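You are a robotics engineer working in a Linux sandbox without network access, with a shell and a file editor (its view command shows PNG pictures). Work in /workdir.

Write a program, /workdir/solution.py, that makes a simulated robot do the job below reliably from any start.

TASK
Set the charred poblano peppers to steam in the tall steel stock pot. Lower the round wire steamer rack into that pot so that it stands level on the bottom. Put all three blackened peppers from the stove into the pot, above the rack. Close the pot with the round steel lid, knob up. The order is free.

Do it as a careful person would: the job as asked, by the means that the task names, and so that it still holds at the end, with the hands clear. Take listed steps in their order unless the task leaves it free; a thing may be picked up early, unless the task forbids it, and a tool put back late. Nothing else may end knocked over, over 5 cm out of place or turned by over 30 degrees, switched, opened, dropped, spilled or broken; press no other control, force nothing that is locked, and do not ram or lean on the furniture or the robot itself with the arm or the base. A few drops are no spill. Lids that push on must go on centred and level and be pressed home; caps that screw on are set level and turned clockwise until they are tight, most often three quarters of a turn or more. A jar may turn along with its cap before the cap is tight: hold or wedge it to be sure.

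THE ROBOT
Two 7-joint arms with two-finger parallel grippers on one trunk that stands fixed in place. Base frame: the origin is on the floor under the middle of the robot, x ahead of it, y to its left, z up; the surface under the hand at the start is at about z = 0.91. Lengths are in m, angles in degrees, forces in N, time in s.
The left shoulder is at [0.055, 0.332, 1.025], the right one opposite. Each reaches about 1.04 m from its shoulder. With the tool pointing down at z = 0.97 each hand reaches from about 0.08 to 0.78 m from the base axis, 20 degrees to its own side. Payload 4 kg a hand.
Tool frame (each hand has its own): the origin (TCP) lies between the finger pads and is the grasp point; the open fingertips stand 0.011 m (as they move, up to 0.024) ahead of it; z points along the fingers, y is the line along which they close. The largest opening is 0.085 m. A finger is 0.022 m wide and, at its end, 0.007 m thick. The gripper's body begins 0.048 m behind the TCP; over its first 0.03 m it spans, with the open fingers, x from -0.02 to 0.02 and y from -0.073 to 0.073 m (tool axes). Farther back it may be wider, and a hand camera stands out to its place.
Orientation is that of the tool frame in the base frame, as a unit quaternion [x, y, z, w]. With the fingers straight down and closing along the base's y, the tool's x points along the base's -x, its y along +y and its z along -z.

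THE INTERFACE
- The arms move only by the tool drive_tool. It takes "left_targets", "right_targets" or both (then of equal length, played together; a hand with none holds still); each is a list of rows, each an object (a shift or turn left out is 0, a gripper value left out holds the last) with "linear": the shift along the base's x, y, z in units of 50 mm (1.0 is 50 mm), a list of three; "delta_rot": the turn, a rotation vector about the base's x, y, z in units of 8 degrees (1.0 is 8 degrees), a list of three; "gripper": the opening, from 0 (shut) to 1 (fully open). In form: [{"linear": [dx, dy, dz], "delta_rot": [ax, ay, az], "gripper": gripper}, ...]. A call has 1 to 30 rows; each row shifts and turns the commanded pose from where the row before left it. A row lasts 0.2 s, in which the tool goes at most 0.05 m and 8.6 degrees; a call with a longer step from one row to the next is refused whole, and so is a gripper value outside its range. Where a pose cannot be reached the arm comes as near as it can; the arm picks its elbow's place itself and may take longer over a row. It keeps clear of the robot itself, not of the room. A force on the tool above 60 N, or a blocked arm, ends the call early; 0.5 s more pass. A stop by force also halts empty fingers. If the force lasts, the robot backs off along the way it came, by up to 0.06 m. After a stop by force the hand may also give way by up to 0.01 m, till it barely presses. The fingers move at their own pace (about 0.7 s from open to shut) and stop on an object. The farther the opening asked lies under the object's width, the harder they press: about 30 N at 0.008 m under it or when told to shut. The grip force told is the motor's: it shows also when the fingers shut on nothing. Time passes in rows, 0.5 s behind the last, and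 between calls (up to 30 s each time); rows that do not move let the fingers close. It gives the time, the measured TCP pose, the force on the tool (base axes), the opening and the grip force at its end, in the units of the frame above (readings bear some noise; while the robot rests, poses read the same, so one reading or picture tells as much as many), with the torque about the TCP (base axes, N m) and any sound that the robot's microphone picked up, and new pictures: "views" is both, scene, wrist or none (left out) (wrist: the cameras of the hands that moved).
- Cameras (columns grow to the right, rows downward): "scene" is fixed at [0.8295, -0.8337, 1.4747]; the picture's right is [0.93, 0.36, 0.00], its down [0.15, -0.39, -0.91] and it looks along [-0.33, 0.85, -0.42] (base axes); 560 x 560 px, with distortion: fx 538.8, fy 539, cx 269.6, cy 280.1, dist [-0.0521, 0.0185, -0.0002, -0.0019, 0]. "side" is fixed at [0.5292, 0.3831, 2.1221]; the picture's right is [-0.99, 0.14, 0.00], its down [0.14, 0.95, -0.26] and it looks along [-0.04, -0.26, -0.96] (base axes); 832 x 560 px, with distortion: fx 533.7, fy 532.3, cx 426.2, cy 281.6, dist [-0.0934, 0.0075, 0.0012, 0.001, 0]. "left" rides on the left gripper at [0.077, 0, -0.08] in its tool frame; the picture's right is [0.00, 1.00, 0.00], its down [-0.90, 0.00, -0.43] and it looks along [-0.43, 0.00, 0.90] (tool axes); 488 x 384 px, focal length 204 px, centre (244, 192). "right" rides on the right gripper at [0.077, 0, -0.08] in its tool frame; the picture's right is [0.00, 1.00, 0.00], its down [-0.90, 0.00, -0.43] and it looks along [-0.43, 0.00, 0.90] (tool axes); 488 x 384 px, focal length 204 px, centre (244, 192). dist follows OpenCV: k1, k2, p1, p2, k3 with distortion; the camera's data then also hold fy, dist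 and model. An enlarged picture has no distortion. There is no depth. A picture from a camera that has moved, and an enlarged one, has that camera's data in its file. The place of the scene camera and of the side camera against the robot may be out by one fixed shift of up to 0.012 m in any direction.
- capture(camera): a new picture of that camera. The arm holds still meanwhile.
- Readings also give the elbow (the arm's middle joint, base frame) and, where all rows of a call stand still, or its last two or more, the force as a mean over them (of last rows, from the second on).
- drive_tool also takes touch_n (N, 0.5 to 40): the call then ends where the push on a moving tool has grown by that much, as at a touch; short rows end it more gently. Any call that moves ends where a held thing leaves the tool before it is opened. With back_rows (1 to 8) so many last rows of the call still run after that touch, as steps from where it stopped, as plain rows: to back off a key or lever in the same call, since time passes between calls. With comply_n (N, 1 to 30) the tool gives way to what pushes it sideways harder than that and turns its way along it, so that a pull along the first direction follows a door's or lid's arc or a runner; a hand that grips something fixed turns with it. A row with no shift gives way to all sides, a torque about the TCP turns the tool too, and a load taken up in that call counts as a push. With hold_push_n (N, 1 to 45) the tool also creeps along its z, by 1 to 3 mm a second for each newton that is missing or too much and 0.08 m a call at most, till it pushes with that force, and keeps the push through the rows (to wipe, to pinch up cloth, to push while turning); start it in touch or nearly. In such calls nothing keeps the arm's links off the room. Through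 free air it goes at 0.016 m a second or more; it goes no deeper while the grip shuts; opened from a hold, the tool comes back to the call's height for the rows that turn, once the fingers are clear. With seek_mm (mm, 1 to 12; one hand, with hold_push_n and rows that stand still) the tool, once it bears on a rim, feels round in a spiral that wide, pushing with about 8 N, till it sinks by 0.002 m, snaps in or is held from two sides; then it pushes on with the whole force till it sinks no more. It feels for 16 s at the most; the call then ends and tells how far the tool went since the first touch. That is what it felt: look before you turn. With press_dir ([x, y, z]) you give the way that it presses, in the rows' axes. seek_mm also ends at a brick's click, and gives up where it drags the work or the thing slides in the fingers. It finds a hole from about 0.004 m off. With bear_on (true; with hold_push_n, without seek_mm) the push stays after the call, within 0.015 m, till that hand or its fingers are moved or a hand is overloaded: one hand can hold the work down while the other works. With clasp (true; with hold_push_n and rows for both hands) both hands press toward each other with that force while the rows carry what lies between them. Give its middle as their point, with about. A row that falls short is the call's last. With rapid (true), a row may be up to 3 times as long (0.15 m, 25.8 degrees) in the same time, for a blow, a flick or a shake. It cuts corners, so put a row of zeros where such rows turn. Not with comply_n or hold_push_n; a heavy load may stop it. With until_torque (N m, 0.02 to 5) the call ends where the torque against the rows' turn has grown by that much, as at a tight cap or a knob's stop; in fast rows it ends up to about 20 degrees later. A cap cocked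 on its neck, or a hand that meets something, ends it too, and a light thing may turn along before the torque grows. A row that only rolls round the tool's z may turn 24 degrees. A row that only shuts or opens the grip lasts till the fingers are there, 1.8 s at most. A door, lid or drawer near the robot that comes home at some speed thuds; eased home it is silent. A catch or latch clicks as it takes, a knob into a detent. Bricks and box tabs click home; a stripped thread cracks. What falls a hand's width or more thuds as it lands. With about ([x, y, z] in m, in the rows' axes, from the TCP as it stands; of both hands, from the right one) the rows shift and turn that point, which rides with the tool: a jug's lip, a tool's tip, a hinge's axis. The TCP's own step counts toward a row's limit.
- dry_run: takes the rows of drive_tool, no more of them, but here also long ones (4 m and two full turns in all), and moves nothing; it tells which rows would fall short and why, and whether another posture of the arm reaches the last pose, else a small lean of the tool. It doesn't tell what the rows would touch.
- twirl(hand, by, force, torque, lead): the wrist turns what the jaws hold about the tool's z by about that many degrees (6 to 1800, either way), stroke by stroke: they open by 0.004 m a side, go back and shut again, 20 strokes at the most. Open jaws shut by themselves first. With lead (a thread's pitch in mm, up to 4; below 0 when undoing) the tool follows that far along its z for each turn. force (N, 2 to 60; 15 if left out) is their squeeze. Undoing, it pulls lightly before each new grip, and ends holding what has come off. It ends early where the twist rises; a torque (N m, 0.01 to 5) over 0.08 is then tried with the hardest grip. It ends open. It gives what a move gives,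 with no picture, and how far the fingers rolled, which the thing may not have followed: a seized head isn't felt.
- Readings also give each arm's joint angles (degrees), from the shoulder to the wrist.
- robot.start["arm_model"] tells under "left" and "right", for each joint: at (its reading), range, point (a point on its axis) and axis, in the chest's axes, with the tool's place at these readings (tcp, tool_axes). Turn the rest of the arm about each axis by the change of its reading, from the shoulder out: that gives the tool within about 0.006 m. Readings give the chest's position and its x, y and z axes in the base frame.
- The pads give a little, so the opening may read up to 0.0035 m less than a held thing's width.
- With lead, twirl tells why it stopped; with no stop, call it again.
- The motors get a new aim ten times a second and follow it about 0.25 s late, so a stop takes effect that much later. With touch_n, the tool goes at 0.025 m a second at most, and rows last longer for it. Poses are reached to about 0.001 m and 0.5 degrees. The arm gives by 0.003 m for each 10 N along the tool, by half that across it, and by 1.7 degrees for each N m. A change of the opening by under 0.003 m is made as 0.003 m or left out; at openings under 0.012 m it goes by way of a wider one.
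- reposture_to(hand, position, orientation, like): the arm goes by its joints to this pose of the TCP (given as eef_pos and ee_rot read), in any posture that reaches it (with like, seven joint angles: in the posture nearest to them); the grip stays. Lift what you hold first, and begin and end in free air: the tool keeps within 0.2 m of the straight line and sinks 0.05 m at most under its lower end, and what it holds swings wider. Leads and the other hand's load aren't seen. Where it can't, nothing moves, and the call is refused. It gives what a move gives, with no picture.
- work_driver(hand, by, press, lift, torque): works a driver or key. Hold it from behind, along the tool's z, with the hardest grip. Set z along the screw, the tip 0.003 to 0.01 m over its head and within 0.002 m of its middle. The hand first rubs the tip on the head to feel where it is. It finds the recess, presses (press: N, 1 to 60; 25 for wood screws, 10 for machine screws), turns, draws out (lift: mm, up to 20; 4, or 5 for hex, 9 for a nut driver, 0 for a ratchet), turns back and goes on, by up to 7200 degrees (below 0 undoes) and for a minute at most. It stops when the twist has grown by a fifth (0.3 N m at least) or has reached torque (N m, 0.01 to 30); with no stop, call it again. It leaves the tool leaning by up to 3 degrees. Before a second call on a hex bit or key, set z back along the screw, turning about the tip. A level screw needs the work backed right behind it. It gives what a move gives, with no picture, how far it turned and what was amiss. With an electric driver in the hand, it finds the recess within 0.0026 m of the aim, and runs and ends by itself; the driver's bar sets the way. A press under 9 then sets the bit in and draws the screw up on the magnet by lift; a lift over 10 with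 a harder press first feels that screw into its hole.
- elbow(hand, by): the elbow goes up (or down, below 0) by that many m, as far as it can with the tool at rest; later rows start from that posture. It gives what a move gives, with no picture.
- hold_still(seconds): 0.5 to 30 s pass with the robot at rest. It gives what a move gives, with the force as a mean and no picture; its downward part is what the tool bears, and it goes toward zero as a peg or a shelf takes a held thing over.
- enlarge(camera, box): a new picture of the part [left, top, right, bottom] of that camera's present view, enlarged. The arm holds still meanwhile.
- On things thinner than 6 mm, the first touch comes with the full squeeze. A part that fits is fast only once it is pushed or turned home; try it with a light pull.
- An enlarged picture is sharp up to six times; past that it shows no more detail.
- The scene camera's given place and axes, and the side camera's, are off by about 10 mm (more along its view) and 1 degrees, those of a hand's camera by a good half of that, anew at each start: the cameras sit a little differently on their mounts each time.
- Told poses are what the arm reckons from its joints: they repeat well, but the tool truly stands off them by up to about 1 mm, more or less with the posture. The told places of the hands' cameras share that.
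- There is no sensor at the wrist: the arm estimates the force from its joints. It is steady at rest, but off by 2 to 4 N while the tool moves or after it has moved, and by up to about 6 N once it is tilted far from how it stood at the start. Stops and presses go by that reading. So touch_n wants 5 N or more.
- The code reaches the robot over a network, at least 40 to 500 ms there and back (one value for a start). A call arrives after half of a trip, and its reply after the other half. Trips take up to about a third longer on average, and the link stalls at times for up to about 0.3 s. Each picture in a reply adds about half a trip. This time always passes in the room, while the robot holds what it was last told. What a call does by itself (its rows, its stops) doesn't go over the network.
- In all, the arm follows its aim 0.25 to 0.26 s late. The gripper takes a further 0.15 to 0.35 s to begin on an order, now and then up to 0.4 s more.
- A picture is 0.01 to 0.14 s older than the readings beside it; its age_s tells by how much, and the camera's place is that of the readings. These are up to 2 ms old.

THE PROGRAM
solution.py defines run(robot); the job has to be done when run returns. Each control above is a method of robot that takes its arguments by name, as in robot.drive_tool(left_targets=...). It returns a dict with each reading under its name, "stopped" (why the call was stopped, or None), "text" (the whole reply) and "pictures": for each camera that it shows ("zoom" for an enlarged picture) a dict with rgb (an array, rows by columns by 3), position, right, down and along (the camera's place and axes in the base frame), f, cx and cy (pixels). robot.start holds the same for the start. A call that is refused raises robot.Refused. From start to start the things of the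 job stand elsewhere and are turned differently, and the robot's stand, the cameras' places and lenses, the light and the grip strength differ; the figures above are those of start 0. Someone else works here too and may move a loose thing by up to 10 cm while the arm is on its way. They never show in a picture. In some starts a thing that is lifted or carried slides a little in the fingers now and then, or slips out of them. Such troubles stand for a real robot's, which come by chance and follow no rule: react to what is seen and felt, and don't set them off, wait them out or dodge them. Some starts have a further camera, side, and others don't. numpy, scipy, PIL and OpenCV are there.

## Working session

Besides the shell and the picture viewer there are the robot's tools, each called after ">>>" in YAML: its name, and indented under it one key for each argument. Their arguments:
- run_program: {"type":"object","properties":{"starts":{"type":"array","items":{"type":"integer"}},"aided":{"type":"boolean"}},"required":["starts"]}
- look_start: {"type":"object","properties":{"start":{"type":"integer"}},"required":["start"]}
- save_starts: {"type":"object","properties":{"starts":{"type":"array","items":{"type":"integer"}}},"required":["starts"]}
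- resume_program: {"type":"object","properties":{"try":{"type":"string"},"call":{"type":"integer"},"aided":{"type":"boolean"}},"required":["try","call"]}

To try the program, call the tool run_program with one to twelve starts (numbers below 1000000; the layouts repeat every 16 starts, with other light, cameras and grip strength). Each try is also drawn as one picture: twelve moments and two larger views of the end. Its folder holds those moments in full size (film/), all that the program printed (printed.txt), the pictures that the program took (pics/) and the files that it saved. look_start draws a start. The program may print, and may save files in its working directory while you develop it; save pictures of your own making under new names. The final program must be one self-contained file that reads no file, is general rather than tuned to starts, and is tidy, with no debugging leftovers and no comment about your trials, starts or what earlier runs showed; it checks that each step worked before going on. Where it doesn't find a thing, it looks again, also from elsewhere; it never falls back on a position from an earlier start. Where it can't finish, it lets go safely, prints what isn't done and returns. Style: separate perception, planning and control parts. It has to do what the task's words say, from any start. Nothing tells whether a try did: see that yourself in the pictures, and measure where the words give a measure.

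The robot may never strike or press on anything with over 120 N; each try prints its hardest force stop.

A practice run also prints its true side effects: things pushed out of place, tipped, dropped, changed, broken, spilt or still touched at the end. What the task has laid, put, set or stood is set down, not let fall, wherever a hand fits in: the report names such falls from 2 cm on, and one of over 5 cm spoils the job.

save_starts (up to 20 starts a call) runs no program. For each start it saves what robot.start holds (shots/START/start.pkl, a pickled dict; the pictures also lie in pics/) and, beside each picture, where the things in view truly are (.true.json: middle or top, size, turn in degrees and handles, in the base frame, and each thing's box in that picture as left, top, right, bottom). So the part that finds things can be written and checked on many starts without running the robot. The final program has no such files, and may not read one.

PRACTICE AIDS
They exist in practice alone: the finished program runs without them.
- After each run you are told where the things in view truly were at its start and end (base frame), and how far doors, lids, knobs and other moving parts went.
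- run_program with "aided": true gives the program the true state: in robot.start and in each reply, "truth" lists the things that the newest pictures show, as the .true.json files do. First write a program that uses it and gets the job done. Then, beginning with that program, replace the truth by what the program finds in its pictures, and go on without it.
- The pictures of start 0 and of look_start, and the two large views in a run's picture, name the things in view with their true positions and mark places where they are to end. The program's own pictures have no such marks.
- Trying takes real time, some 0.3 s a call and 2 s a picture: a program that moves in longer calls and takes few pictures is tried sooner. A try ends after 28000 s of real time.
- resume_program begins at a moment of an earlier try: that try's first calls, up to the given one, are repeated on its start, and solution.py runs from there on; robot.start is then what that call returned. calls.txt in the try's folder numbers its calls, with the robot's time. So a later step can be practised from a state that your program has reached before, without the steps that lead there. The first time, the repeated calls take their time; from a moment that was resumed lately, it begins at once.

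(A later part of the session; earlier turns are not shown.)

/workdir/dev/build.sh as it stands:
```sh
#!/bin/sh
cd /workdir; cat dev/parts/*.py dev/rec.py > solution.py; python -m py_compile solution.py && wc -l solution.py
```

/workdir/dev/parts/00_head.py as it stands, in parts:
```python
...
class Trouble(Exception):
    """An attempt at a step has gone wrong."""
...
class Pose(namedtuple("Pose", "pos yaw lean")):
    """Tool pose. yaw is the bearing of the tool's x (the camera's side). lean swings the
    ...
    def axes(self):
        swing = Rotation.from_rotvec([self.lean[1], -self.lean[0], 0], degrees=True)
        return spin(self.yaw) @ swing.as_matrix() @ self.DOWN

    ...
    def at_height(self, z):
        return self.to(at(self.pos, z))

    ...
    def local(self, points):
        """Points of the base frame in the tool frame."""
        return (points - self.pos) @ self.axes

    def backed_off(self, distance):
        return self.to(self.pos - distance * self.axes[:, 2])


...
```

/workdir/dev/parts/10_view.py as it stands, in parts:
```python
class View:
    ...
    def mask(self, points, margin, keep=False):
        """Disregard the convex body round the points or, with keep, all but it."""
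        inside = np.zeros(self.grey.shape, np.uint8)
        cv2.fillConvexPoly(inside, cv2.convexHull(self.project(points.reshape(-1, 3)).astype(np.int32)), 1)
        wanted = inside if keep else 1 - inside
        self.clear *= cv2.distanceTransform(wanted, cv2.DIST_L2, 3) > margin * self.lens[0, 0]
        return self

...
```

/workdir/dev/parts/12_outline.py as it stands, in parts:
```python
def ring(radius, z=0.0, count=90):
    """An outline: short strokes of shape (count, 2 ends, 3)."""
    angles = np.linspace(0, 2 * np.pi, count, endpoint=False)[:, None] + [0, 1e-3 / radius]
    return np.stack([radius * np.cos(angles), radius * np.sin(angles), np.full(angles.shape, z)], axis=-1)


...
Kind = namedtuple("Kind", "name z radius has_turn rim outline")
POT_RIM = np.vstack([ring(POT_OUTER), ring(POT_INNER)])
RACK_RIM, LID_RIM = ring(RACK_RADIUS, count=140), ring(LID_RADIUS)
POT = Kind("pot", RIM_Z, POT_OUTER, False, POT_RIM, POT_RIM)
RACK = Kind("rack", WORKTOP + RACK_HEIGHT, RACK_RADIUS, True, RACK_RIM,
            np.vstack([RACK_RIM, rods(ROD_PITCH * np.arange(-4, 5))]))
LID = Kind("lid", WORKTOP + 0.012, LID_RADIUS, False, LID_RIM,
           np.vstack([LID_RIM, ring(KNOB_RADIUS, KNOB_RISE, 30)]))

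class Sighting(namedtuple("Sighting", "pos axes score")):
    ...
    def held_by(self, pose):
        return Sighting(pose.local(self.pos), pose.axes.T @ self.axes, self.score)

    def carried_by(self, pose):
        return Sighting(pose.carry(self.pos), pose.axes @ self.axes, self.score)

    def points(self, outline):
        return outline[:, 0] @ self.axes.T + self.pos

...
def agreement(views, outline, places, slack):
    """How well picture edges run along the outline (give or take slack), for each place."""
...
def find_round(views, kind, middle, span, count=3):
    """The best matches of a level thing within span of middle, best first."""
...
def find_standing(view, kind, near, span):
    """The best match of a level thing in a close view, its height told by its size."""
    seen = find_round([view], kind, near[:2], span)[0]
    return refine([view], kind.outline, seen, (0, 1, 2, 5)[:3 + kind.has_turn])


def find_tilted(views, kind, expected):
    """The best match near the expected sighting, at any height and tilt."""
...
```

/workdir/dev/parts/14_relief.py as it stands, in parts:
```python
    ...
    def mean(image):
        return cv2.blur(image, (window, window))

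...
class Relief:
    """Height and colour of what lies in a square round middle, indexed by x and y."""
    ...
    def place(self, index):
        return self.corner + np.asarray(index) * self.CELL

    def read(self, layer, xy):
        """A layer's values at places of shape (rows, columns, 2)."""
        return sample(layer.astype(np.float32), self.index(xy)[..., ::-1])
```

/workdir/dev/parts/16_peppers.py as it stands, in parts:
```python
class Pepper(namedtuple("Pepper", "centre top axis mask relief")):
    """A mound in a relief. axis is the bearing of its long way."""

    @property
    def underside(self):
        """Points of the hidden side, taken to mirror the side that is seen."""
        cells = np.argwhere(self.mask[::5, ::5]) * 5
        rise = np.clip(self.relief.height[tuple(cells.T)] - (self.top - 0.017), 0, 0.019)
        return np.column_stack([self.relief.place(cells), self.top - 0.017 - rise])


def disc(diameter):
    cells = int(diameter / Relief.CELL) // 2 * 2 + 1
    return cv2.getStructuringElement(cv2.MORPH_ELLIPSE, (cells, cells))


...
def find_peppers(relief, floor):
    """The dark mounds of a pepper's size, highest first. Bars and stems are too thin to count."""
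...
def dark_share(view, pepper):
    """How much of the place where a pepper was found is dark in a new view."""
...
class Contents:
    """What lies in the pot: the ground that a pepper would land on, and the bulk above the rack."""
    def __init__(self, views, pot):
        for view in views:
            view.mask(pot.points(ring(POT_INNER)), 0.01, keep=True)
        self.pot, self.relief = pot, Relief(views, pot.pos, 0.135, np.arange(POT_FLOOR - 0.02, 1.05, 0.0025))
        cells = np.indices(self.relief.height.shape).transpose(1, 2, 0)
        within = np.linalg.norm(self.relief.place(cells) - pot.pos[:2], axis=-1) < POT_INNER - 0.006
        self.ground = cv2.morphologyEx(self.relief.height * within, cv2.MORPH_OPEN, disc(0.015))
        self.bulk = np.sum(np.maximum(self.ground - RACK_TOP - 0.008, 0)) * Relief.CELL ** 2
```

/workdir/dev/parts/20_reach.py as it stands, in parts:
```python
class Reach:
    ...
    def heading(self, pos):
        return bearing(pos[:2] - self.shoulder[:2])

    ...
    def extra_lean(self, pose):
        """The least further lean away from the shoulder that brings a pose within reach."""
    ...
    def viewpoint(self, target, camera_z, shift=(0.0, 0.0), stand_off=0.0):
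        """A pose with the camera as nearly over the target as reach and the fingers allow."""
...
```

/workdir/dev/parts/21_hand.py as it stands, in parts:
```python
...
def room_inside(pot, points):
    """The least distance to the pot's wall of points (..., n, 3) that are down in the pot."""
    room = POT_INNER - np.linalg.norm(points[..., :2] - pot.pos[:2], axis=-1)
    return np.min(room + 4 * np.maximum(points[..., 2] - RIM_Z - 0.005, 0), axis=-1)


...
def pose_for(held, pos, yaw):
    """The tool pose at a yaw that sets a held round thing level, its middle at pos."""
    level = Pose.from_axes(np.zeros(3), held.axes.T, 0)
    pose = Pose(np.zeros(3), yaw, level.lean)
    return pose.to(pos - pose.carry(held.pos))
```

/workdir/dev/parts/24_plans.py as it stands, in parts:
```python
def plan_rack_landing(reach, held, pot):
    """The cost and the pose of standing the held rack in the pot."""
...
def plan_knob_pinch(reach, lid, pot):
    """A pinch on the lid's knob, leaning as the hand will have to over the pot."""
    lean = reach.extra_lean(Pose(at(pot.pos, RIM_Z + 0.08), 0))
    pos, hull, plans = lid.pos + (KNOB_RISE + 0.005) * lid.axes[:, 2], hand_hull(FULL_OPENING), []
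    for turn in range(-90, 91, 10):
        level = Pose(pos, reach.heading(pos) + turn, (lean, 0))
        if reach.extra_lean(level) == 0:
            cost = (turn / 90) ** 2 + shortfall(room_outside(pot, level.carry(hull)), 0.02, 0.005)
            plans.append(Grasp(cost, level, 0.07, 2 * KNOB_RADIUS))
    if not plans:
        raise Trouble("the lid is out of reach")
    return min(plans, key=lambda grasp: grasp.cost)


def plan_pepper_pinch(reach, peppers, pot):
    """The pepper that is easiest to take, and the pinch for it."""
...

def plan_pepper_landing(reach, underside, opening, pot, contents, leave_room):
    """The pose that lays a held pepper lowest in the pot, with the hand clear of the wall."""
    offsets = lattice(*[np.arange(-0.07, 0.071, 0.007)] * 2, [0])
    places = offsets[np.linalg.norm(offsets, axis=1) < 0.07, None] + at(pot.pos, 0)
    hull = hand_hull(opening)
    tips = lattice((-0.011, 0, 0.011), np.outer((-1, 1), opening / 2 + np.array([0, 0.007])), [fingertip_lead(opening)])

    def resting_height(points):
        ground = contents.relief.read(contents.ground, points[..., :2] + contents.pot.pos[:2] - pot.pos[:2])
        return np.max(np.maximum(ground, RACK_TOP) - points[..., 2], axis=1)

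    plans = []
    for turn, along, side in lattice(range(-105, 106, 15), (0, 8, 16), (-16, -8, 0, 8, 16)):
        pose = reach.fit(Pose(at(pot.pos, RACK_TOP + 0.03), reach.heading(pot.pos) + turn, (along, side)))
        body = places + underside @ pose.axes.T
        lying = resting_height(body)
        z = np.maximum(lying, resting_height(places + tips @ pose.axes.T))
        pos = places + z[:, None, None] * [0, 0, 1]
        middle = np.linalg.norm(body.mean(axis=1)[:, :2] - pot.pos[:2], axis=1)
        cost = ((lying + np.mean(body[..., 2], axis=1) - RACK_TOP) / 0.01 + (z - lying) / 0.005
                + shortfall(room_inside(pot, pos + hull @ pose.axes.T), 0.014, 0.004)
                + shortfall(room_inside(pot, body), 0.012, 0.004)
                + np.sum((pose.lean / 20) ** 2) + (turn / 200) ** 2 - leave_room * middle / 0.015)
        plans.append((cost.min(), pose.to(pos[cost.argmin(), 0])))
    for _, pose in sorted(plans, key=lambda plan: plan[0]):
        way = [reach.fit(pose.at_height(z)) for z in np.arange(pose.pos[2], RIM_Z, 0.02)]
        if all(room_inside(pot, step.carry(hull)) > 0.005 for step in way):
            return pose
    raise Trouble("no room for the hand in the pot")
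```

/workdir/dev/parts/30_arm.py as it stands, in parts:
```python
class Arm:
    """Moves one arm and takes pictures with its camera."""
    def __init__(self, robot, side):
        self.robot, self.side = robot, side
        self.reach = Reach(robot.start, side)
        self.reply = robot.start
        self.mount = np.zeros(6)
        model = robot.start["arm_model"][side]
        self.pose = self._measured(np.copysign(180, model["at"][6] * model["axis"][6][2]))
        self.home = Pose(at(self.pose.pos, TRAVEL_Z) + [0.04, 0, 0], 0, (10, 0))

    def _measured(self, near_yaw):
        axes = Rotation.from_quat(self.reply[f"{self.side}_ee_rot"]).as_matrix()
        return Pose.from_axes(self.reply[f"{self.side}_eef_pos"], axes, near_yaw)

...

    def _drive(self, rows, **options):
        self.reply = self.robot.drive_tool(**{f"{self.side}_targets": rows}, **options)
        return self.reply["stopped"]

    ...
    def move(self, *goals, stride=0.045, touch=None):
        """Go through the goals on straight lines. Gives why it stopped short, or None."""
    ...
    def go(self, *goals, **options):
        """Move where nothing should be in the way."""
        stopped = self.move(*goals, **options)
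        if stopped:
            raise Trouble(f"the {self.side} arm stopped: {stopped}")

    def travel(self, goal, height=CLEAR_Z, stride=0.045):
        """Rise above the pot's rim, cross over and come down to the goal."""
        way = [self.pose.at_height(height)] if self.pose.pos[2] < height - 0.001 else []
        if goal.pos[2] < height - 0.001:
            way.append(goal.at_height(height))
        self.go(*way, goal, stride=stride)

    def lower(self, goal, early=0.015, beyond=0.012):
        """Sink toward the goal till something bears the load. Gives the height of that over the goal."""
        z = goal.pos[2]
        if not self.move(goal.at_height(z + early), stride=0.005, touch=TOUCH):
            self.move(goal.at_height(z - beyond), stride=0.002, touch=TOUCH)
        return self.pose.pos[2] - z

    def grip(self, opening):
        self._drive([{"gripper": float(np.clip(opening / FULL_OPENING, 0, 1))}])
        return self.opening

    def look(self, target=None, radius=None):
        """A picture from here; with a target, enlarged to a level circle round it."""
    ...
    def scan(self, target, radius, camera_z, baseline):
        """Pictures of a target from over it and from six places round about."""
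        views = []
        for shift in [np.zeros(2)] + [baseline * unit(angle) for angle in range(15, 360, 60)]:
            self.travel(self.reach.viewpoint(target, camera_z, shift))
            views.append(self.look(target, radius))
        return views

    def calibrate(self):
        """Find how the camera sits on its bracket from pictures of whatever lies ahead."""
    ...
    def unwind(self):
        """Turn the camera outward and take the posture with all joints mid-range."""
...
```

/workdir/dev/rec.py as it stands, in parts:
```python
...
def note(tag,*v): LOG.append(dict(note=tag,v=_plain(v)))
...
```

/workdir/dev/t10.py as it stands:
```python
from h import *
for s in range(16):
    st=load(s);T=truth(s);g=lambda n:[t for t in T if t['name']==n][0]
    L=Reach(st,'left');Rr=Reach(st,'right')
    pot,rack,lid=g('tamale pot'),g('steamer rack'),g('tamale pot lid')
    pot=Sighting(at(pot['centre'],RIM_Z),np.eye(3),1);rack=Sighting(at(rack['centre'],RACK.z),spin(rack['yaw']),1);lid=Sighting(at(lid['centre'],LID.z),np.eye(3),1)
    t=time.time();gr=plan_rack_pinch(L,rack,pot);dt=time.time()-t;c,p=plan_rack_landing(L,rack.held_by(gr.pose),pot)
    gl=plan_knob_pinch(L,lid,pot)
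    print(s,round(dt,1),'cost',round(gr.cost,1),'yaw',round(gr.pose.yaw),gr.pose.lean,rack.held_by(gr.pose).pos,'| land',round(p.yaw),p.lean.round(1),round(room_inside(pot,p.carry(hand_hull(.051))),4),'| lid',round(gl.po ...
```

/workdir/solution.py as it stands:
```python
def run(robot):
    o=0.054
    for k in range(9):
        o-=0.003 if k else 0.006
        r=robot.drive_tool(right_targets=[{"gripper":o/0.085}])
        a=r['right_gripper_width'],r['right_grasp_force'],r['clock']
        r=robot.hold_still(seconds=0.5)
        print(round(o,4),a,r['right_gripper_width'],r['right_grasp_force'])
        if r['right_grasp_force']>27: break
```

View /tmp/a.png

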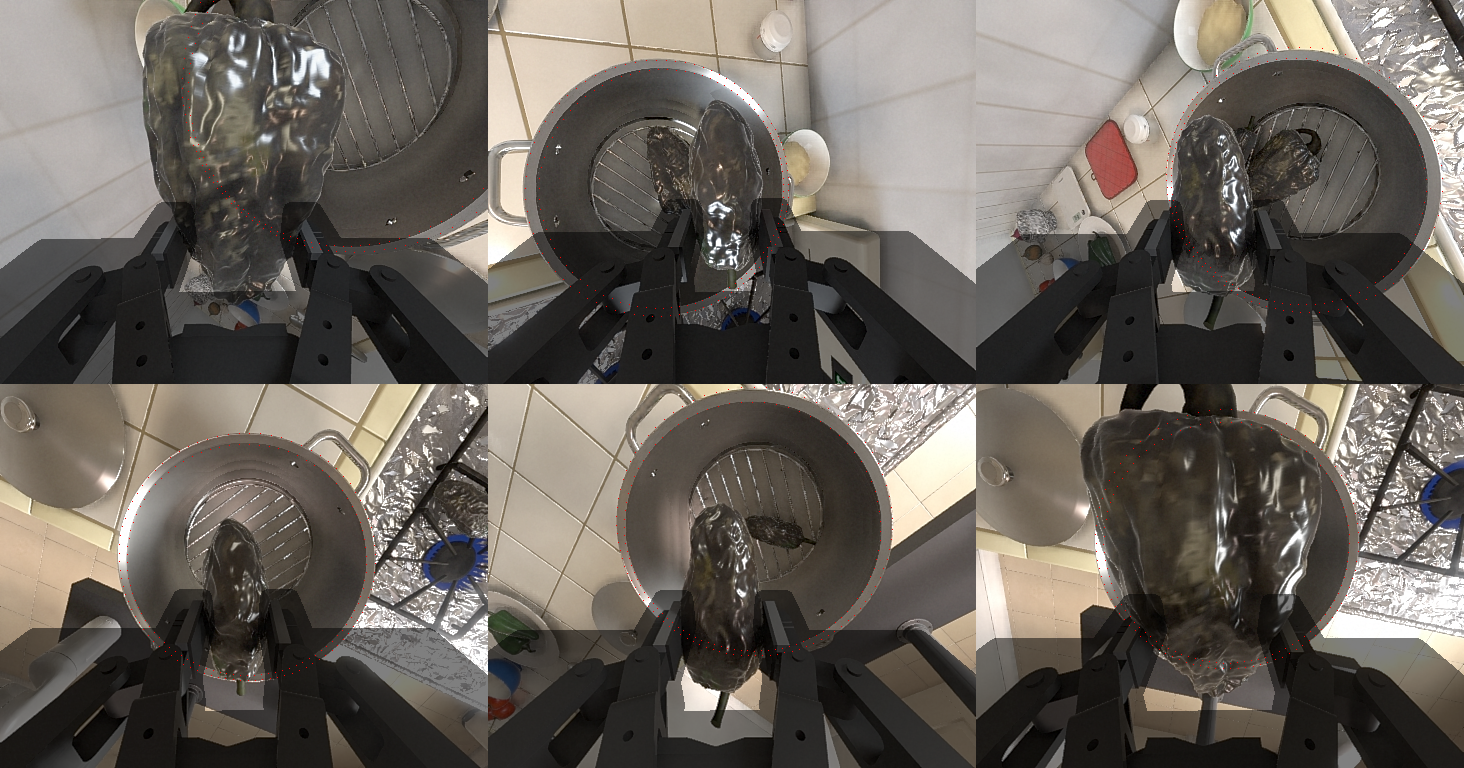

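```bash
cd /workdir/dev; python - <<'E'
import re
p='parts/30_arm.py';s=open(p).read()
s=s.replace('''        self.mount = np.zeros(6)
        model =''','''        self.mount = np.zeros(6)
        self.aim = FULL_OPENING     # the opening last asked for
        self.source = None          # the pose at which the held thing was taken
        model =''')
s=s.replace('''        self.home = Pose(at(self.pose.pos, TRAVEL_Z) + [0.04, 0, 0], 0, (10, 0))''','''        self.home = Pose(at(self.reach.shoulder + [0.36, np.copysign(0.08, self.pose.pos[1]), 0], TRAVEL_Z), 0, (10, 0))''')
s=s.replace('''    def _drive(self''','''    @property
    def grip_force(self):
        return self.reply[f"{self.side}_grasp_force"]

    def _drive(self''')
s=s.replace('''    def grip(self, opening):
        self._drive([{"gripper": float(np.clip(opening / FULL_OPENING, 0, 1))}])
        return self.opening
''','''    def feel_for_seat(self):
        """Press down lightly and feel round till the held thing sinks into its seat."""
        self._drive([{}] * 3, hold_push_n=8, seek_mm=10, press_dir=[0, 0, -1])
        self.pose = self._measured(self.pose.yaw)

    def grip(self, opening):
        self.aim = float(np.clip(opening, 0, FULL_OPENING))
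        self._drive([{"gripper": self.aim / FULL_OPENING}])

    def squeeze(self, force):
        """Close in the smallest steps till the fingers press with that force."""
        while self.grip_force < force and self.aim > 0.015:
            self.grip(self.aim - 0.0031)

    def release(self):
        """Open a little and draw the fingers out along themselves."""
        self.source = None
        self.grip(self.opening + 0.012)
        self.move(self.pose.backed_off(0.035), stride=0.015)

    def rise(self):
        self.move(self.pose.at_height(max(self.pose.pos[2], TRAVEL_Z)), stride=0.025)

    def let_go(self):
        """Set what is still held back where it came from, and withdraw."""
        if self.source is not None and self.grip_force > 5 and self.opening > 0.0025:
            if np.linalg.norm(self.pose.pos - self.source.pos) > 0.02:
                self.rise()
                self.move(self.source.at_height(TRAVEL_Z), stride=0.025)
            self.lower(self.source)
        self.release()
        self.rise()
        self.grip(FULL_OPENING)
        self.move(self.home)
''')
open(p,'w').write(s)
p='parts/16_peppers.py';s=open(p).read()
s=s.replace('''        self.ground = cv2.morphologyEx(self.relief.height * within, cv2.MORPH_OPEN, disc(0.015))
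        self.bulk = np.sum(np.maximum(self.ground - RACK_TOP - 0.008, 0)) * Relief.CELL ** 2
''','''        heap = cv2.morphologyEx(self.relief.height * within, cv2.MORPH_OPEN, disc(0.015))
        self.ground = cv2.dilate(heap, disc(0.012))
        self.bulk = np.sum(np.maximum(heap - RACK_TOP - 0.008, 0)) * Relief.CELL ** 2
''')
open(p,'w').write(s)
p='parts/24_plans.py';s=open(p).read()
s=s.replace('''def plan_pepper_landing(reach, underside, opening, pot, contents, leave_room):
    """The pose that lays a held pepper lowest in the pot, with the hand clear of the wall."""''','''def plan_pepper_landing(reach, underside, opening, pot, contents, leave_room, margin):
    """The pose that lays a held pepper lowest in the pot, with a margin to the wall."""''')
s=s.replace("pose.axes.T), 0.014, 0.004)","pose.axes.T), margin, 0.004)").replace("room_inside(pot, body), 0.012, 0.004)","room_inside(pot, body), margin, 0.004)")
s=s.replace('''        way = [reach.fit(pose.at_height(z)) for z in np.arange(pose.pos[2], RIM_Z, 0.02)]
''','''        way = [reach.fit(start.at_height(z)) for start in (pose, pose.backed_off(0.035))
               for z in np.arange(start.pos[2], RIM_Z, 0.02)]
''')
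s=s.replace("lean = reach.extra_lean(Pose(at(pot.pos, RIM_Z + 0.08), 0))","lean = reach.extra_lean(Pose(at(pot.pos, TRAVEL_Z + 0.01), 0))")
open(p,'w').write(s)
E
cat > parts/38_scout.py <<'E'


class Scout:
    """Takes the hand cameras to where things are and keeps what they saw."""
    SURVEYS = (((0.5, 0.35), (0.75, 0.3), (0.72, 0.03), (0.5, 0.03)),
               ((0.42, 0.12), (0.62, 0.18), (0.85, 0.15), (0.8, 0.45), (0.55, 0.52), (0.6, -0.12)))
    PEPPER_AREAS = ((0.62, -0.31), (0.5, -0.1), (0.75, -0.1), (0.62, -0.55), (0.6, 0.15))
    SURE = 0.3

    def __init__(self, left, right):
        self.left, self.right = left, right
        self.last_seen = {}
        self.survey = []
        self.loose_peppers = []

    @property
    def pot(self):
        return self.last_seen[POT.name]

    def inspect(self, arm, kind, near):
        """A close look for a thing at about the given place."""
        for _ in range(2):
            target = at(near, kind.z)
            arm.travel(arm.reach.viewpoint(target, 1.31 if kind is POT else 1.25))
            seen = find_standing(arm.look(target, kind.radius + 0.03), kind, near, 0.03)
            note('inspect', kind, seen)
            if seen.score > self.SURE and abs(seen.pos[2] - kind.z) < 0.012:
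                if kind is POT:
                    arm.mount[2] += seen.pos[2] - kind.z    # the rim's known height corrects the camera's depth
                    note('mount', arm.mount.copy(), arm.side)
                self.last_seen[kind.name] = seen._replace(pos=at(seen.pos, kind.z))
                return True
            near = find_round([arm.look()], kind, near[:2], 0.13)[0].pos
        return False

    def locate(self, kind):
        """Find a thing: where it was, else in the survey of the worktop, else in new surveys."""
        arm = self.left
        if kind.name in self.last_seen and self.inspect(arm, kind, self.last_seen[kind.name].pos):
            return self.last_seen[kind.name]
        for targets in (None,) + self.SURVEYS:
            if targets:
                self.survey = []
                for target in targets:
                    arm.travel(arm.reach.viewpoint(at(target, 1.0), 1.31))
                    self.survey.append(arm.look())
            guesses = find_round(self.survey, kind, (0.62, 0.22), (0.32, 0.4), 8) if self.survey else []
            if any(self.inspect(arm, kind, guess.pos) for guess in guesses[:2]):
                return self.last_seen[kind.name]
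        raise Trouble(f"the {kind.name} was not found")

    def follow_pot(self, view):
        """Take the pot's place from a view past a held thing, where that view is clear enough."""
        seen = find_round([view], POT, self.pot.pos[:2], 0.12)[0]
        note('pot', seen, self.pot)
        if seen.score > 0.4:
            self.last_seen[POT.name] = seen

    def held(self, view, kind, held):
        """How a thing lies in the left hand now."""
        pose = self.left.pose
        seen = find_tilted([view], kind, held.carried_by(pose))
        note('in hand', seen, held.carried_by(pose))
        if seen.score < self.SURE:
            raise Trouble(f"the {kind.name} is not where it should be in the hand")
        return seen.held_by(pose)

    def rack_is_in(self):
        pot = self.locate(POT)
        seen = find_round([self.left.look(pot.pos, 0.14)], RACK._replace(z=POT_FLOOR + RACK_HEIGHT), pot.pos[:2], 0.015)
        note('rack in pot', seen[0])
        return seen[0].score > 0.5

    def lid_on_pot(self):
        """The lid, if it lies on the pot in any way."""
        self.left.travel(self.left.reach.viewpoint(self.pot.pos, 1.32))
        view = self.left.look(self.pot.pos, 0.15)
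        seen = find_tilted([view], LID, find_round([view], LID._replace(z=RIM_Z + 0.003), self.pot.pos[:2], 0.1)[0])
        knob = agreement([view], LID_KNOB @ seen.axes.T, seen.pos[None], 0.0015)[0]
        note('lid on pot', seen, knob, self.pot)
        return seen if min(seen.score, knob) > self.SURE else None

    def contents(self):
        arm = self.right
        if not self.inspect(arm, POT, self.pot.pos):
            arm.travel(arm.home)
            self.locate(POT)
            self.left.travel(self.left.home)
        contents = Contents(arm.scan(self.pot.pos, 0.13, 1.31, 0.025), self.pot)
        note('contents', contents)
        return contents

    def _scan_peppers(self, middle, half, camera_z, baseline, step):
        views = self.right.scan(at(middle, 0.97), half - 0.01, camera_z, baseline)
        for view in views:
            view.mask(self.pot.points(np.vstack([ring(POT_OUTER), ring(POT_OUTER, WORKTOP - RIM_Z)])), 0.02)
        relief = Relief(views, middle, half, np.arange(WORKTOP - 0.015, 1.02, step))
        found = find_peppers(relief, 0.94)
        note('wide' if half > 0.2 else 'close', relief, found)
        return found

    def _pepper_leads(self):
        yield self.loose_peppers
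        for area in self.PEPPER_AREAS:
            yield self._scan_peppers(area, 0.25, 1.31, 0.05, 0.004)

    def peppers(self):
        """Peppers outside the pot, seen from close by: where some were left, else after a search."""
        for leads in self._pepper_leads():
            for lead in leads:
                middle = np.mean([other.centre for other in leads
                                  if np.linalg.norm(other.centre - lead.centre) < 0.14], axis=0)
                self.loose_peppers = self._scan_peppers(middle, 0.135, 1.25, 0.035, 0.0025)
                whole = [pepper for pepper in self.loose_peppers if np.linalg.norm(pepper.centre - middle) < 0.08]
                if whole:
                    return whole
        raise Trouble("no further pepper was found")
E
cat > parts/40_job.py <<'E'


class Job:
    """The steps of the job. The left hand takes rack and lid, the right hand the peppers."""
    TRIES = 5
    PEPPER_GRIP = 16.0

    def __init__(self, robot):
        self.left, self.right = Arm(robot, "left"), Arm(robot, "right")
        self.scout = Scout(self.left, self.right)
        self.troubles = (Trouble, robot.Refused)
        self.contents = None
        self.peppers_in = 0
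        self.laid = False

    def persist(self, attempt, has_worked):
        """Make attempts at a step till a look shows that it is done."""
        for _ in range(self.TRIES):
            try:
                attempt()
            except self.troubles as trouble:
                print(f"Looking again, as {trouble}.")
                note('TROUBLE', str(trouble))
                self.let_go()
            if has_worked():
                return
        raise Trouble("too many attempts have failed")

    def let_go(self):
        for arm in sorted((self.left, self.right), key=lambda arm: arm.source is not None):
            arm.let_go()

    def prepare(self):
        for arm in (self.left, self.right):
            arm.unwind()
            arm.calibrate()
            arm.travel(arm.home)

    def reach_for(self, arm, grasp, has_stayed):
        """Put the open fingers round a thing, after a last look that it is still there."""
        hover = grasp.pose.backed_off(0.05)
        arm.grip(grasp.opening)
        arm.travel(hover.at_height(max(hover.pos[2], CLEAR_Z)))
        arm.go(hover, stride=0.005, touch=2 * TOUCH)
        if not has_stayed(arm.look()):
            raise Trouble("the thing to take has moved")
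        if arm.move(grasp.pose, stride=0.005, touch=TOUCH):
            if arm.pose.pos[2] > grasp.pose.pos[2] + 0.006:
                raise Trouble("the fingers met something")
            arm.go(arm.pose.backed_off(0.002))

    def lift(self, arm, grasp):
        """Lift what has been gripped, if the opening is right for it."""
        note('width', arm.opening, arm.grip_force, grasp.width)
        if abs(arm.opening - grasp.width) > 0.014:
            raise Trouble("the grip missed")
        arm.source = arm.pose
        arm.go(arm.pose.at_height(TRAVEL_Z + 0.01), stride=0.025)

    def take_round(self, kind, seen, plan):
        """Pick up the rack or the lid. Gives how it lies in the hand."""
        def has_stayed(view):
            now = find_tilted([view], kind, seen)
            note('hover', now, seen)
            return now.score > Scout.SURE and np.linalg.norm((now.pos - seen.pos)[:2]) < 0.005

        arm = self.left
        grasp = plan(arm.reach, seen, self.scout.pot)
        note('grasp', grasp)
        self.reach_for(arm, grasp, has_stayed)
        arm.grip(0)
        held = seen.held_by(arm.pose)
        self.lift(arm, grasp)
        return held

    def put_rack(self):
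        arm, scout = self.left, self.scout
        held = self.take_round(RACK, scout.locate(RACK), plan_rack_pinch)
        landing = plan_rack_landing(arm.reach, held, scout.pot)[1]
        for _ in range(3):
            arm.go(landing.at_height(TRAVEL_Z), stride=0.025)
            view, planned = arm.look(), landing
            held = scout.held(view, RACK, held)
            scout.follow_pot(view)
            landing = plan_rack_landing(arm.reach, held, scout.pot)[1]
            if np.linalg.norm(landing.pos - planned.pos) < 0.006:
                break
        note('landing', landing)
        arm.go(landing.at_height(TRAVEL_Z - 0.02))
        gap = arm.lower(landing)
        note('gap', gap)
        if gap > 0.025:
            raise Trouble("the rack did not get to the bottom")
        arm.release()
        arm.go(landing.at_height(RIM_Z), landing.at_height(TRAVEL_Z), stride=0.025)
        arm.grip(FULL_OPENING)

    def put_pepper(self):
        arm, scout = self.right, self.scout
        self.laid = False
        pepper, grasp = plan_pepper_pinch(arm.reach, scout.peppers(), scout.pot)
        note('pinch', grasp)

        def has_stayed(view):
            note('dark', dark_share(view, pepper))
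            return dark_share(view, pepper) > 0.65

        self.reach_for(arm, grasp, has_stayed)
        arm.grip(grasp.width + 0.002)
        arm.squeeze(self.PEPPER_GRIP)
        underside = arm.pose.local(pepper.underside)
        self.lift(arm, grasp)
        for margin in (0.014, 0.03):
            if self.lay_pepper(underside, margin):
                scout.loose_peppers = [other for other in scout.loose_peppers if other is not pepper]
                self.laid = True
                return
        raise Trouble("the pepper did not get down to the rack")

    def lay_pepper(self, underside, margin):
        """Take the held pepper down into the pot and let it go there, if it gets far enough."""
        arm, scout = self.right, self.scout

        def plan():
            landing = plan_pepper_landing(arm.reach, underside, min(arm.opening + 0.012, FULL_OPENING),
                                          scout.pot, self.contents, self.peppers_in < 2, margin)
            return landing, landing.to(at(scout.pot.pos - landing.axes @ underside.mean(axis=0), TRAVEL_Z))

        arm.squeeze(self.PEPPER_GRIP)
        arm.go(plan()[1], stride=0.025)
        scout.follow_pot(arm.look())
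        landing, entry = plan()
        note('landing', landing, arm.opening, arm.grip_force)
        arm.squeeze(self.PEPPER_GRIP)
        arm.go(entry, stride=0.025)
        if not arm.move(entry.at_height(RIM_Z), landing.at_height(landing.pos[2] + 0.05), stride=0.005, touch=TOUCH):
            arm.lower(landing, beyond=0.03)
        note('gap', arm.pose.pos[2] - landing.pos[2])
        down = arm.pose.pos[2] < landing.pos[2] + 0.03
        if down:
            arm.release()
        arm.go(arm.pose.at_height(RIM_Z), entry, stride=0.025)
        if down:
            arm.grip(FULL_OPENING)
        return down

    def pot_has_filled(self):
        before, self.contents = self.contents, self.scout.contents()
        return self.laid or self.contents.bulk > before.bulk + 30e-6

    def put_lid(self):
        arm, watcher, scout = self.left, self.right, self.scout
        scout.locate(POT)
        held = self.take_round(LID, scout.locate(LID), plan_knob_pinch)
        watcher.travel(watcher.reach.viewpoint(scout.pot.pos, 1.32, stand_off=0.24))
        yaw = arm.reach.heading(scout.pot.pos)
        arm.go(pose_for(held, scout.pot.pos, yaw).at_height(TRAVEL_Z + 0.01), stride=0.025)
        held = scout.held(arm.look(), LID, held)
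        view = watcher.look(scout.pot.pos, 0.15).mask(held.carried_by(arm.pose).points(LID.outline), 0.015)
        seen = find_round([view], POT, scout.pot.pos[:2], 0.11)[0]
        note('watcher', seen, scout.pot)
        if np.linalg.norm(seen.pos - scout.pot.pos) > 0.015:
            raise Trouble("the pot has moved")
        landing = pose_for(held, scout.pot.pos, yaw)
        arm.go(landing.at_height(TRAVEL_Z + 0.01))
        gap = arm.lower(landing, early=0.02, beyond=0.015)
        note('gap', gap)
        if 0.0065 < gap < 0.02:
            arm.feel_for_seat()
            note('gap after seek', arm.pose.pos - landing.pos, arm.reply['text'][-200:])
        if arm.pose.pos[2] > landing.pos[2] + 0.02:
            raise Trouble("the lid did not get down to the pot")
        arm.release()
        arm.grip(FULL_OPENING)
        watcher.travel(watcher.home)

    def pot_is_closed(self):
        """Whether the lid sits in its seat. One that lies askew on the pot is taken off again."""
        arm, lid = self.left, self.scout.lid_on_pot()
        if lid is None:
            return False
        if lid.tilt < 1.5 and lid.pos[2] < RIM_Z + 0.0065:
            return True
        held = self.take_round(LID, lid, plan_knob_pinch)
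        rest = self.scout.last_seen[LID.name].pos
        arm.source = pose_for(held, rest, arm.reach.heading(rest))
        arm.let_go()
        return False

    def place_rack(self):
        self.scout.locate(POT)
        self.persist(self.put_rack, self.scout.rack_is_in)
        self.left.travel(self.left.home)
        self.contents = self.scout.contents()

    def place_pepper(self):
        self.persist(self.put_pepper, self.pot_has_filled)
        self.peppers_in += 1

    def place_lid(self):
        self.right.travel(self.right.home)
        self.persist(self.put_lid, self.pot_is_closed)
        self.left.travel(self.left.home)


def run(robot):
    job = Job(robot)
    steps = [("setting up the cameras", job.prepare), ("the rack", job.place_rack),
             *((f"pepper {number}", job.place_pepper) for number in (1, 2, 3)), ("the lid", job.place_lid)]
    try:
        while steps:
            steps[0][1]()
            steps.pop(0)
        print("The peppers lie on the rack in the pot, and the lid is on.")
    except job.troubles as trouble:
        print(f"Not done, as {trouble}: {', '.join(name for name, _ in steps)}.")
        job.let_go()
E
python - <<'E'
p='/workdir/dev/parts/12_outline.py';s=open(p).read()
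s=s.replace('''RACK_RIM, LID_RIM = ring(RACK_RADIUS, count=140), ring(LID_RADIUS)''','''RACK_RIM = ring(RACK_RADIUS, count=140)
LID_RIM, LID_KNOB = ring(LID_RADIUS), ring(KNOB_RADIUS, KNOB_RISE, 30)''')
s=s.replace('''LID = Kind("lid", WORKTOP + 0.012, LID_RADIUS, False, LID_RIM,
           np.vstack([LID_RIM, ring(KNOB_RADIUS, KNOB_RISE, 30)]))''','''LID = Kind("lid", WORKTOP + 0.012, LID_RADIUS, False, LID_RIM, np.vstack([LID_RIM, LID_KNOB]))''')
open(p,'w').write(s)
E
./build.sh; python t10.py 2>&1 | tail -20
```

```text
1256 solution.py
0 0.5 cost 0.2 yaw -90 [0. 0.] [0.012 0.    0.005] | land -30 [0. 0.] 0.0213 | lid 15 [3. 0.]
1 0.7 cost 2.1 yaw -92 [ 4. 14.] [0.0116 0.0013 0.0057] | land -31 [ 4. 14.] 0.0153 | lid 12 [3.25 0.  ]
2 0.5 cost 0.2 yaw -90 [0. 0.] [0.012 0.    0.005] | land -35 [0. 0.] 0.0213 | lid -1 [5.5 0. ]
3 0.6 cost 0.7 yaw -90 [12.  6.] [0.0107 0.0006 0.0074] | land -36 [12.  6.] 0.0162 | lid -6 [12.5  0. ]
4 0.5 cost 0.2 yaw -108 [4. 0.] [ 0.0116 -0.      0.0058] | land -32 [ 4. -0.] 0.027 | lid 7 [8.5 0. ]
5 0.7 cost 3.7 yaw -90 [ 8. 17.] [0.0112 0.0017 0.0064] | land -31 [ 8. 17.] 0.0103 | lid 11 [4.75 0.  ]
6 0.2 cost 0.3 yaw -11 [8. 0.] [ 0.0112 -0.      0.0066] | land -35 [ 8. -0.] 0.0267 | lid -5 [17.25  0.  ]
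7 0.5 cost 0.2 yaw -90 [0. 0.] [0.012 0.    0.005] | land -35 [0. 0.] 0.0213 | lid 3 [4.5 0. ]
8 0.2 cost 1.3 yaw -1 [16. -5.] [ 0.0102 -0.0006  0.0081] | land -36 [16. -5.] 0.01 | lid 2 [14.  0.]
9 0.6 cost 0.7 yaw -90 [8. 7.] [0.0112 0.0007 0.0066] | land -36 [8. 7.] 0.0218 | lid -4 [12.5  0. ]
10 0.6 cost 0.5 yaw -94 [4. 6.] [0.0116 0.0006 0.0058] | land -46 [4. 6.] 0.025 | lid 2 [13.75  0.  ]
11 0.7 cost 3.7 yaw -90 [ 8. 17.] [0.0112 0.0017 0.0064] | land -32 [ 8. 17.] 0.0103 | lid 11 [3.25 0.  ]
12 0.5 cost 1.2 yaw -87 [12.  4.] [0.0107 0.0004 0.0074] | land -35 [12.  4.] 0.0174 | lid -2 [33.75  0.  ]
13 0.2 cost 0.2 yaw -6 [0. 0.] [ 0.012 -0.     0.005] | land -35 [0. 0.] 0.0213 | lid -1 [4.5 0. ]
14 0.6 cost 3.9 yaw -78 [12. 16.] [0.0107 0.0017 0.0072] | land -32 [12. 16.] 0.009 | lid 12 [7. 0.]
15 0.5 cost 0.2 yaw -90 [4. 1.] [0.0116 0.0001 0.0058] | land -39 [4. 1.] 0.0267 | lid -7 [8.25 0.  ]
```

```bash
cd /workdir/dev; python - <<'E'
p='parts/30_arm.py';s=open(p).read()
s=s.replace('''        self.release()
        self.rise()
        self.grip(FULL_OPENING)
''','''        if self.pose.pos[2] < TRAVEL_Z - 0.02:
            self.release()
            self.rise()
        self.source = None
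        self.grip(FULL_OPENING)
''')
open(p,'w').write(s)
E
./build.sh
```

```text
1258 solution.py
```

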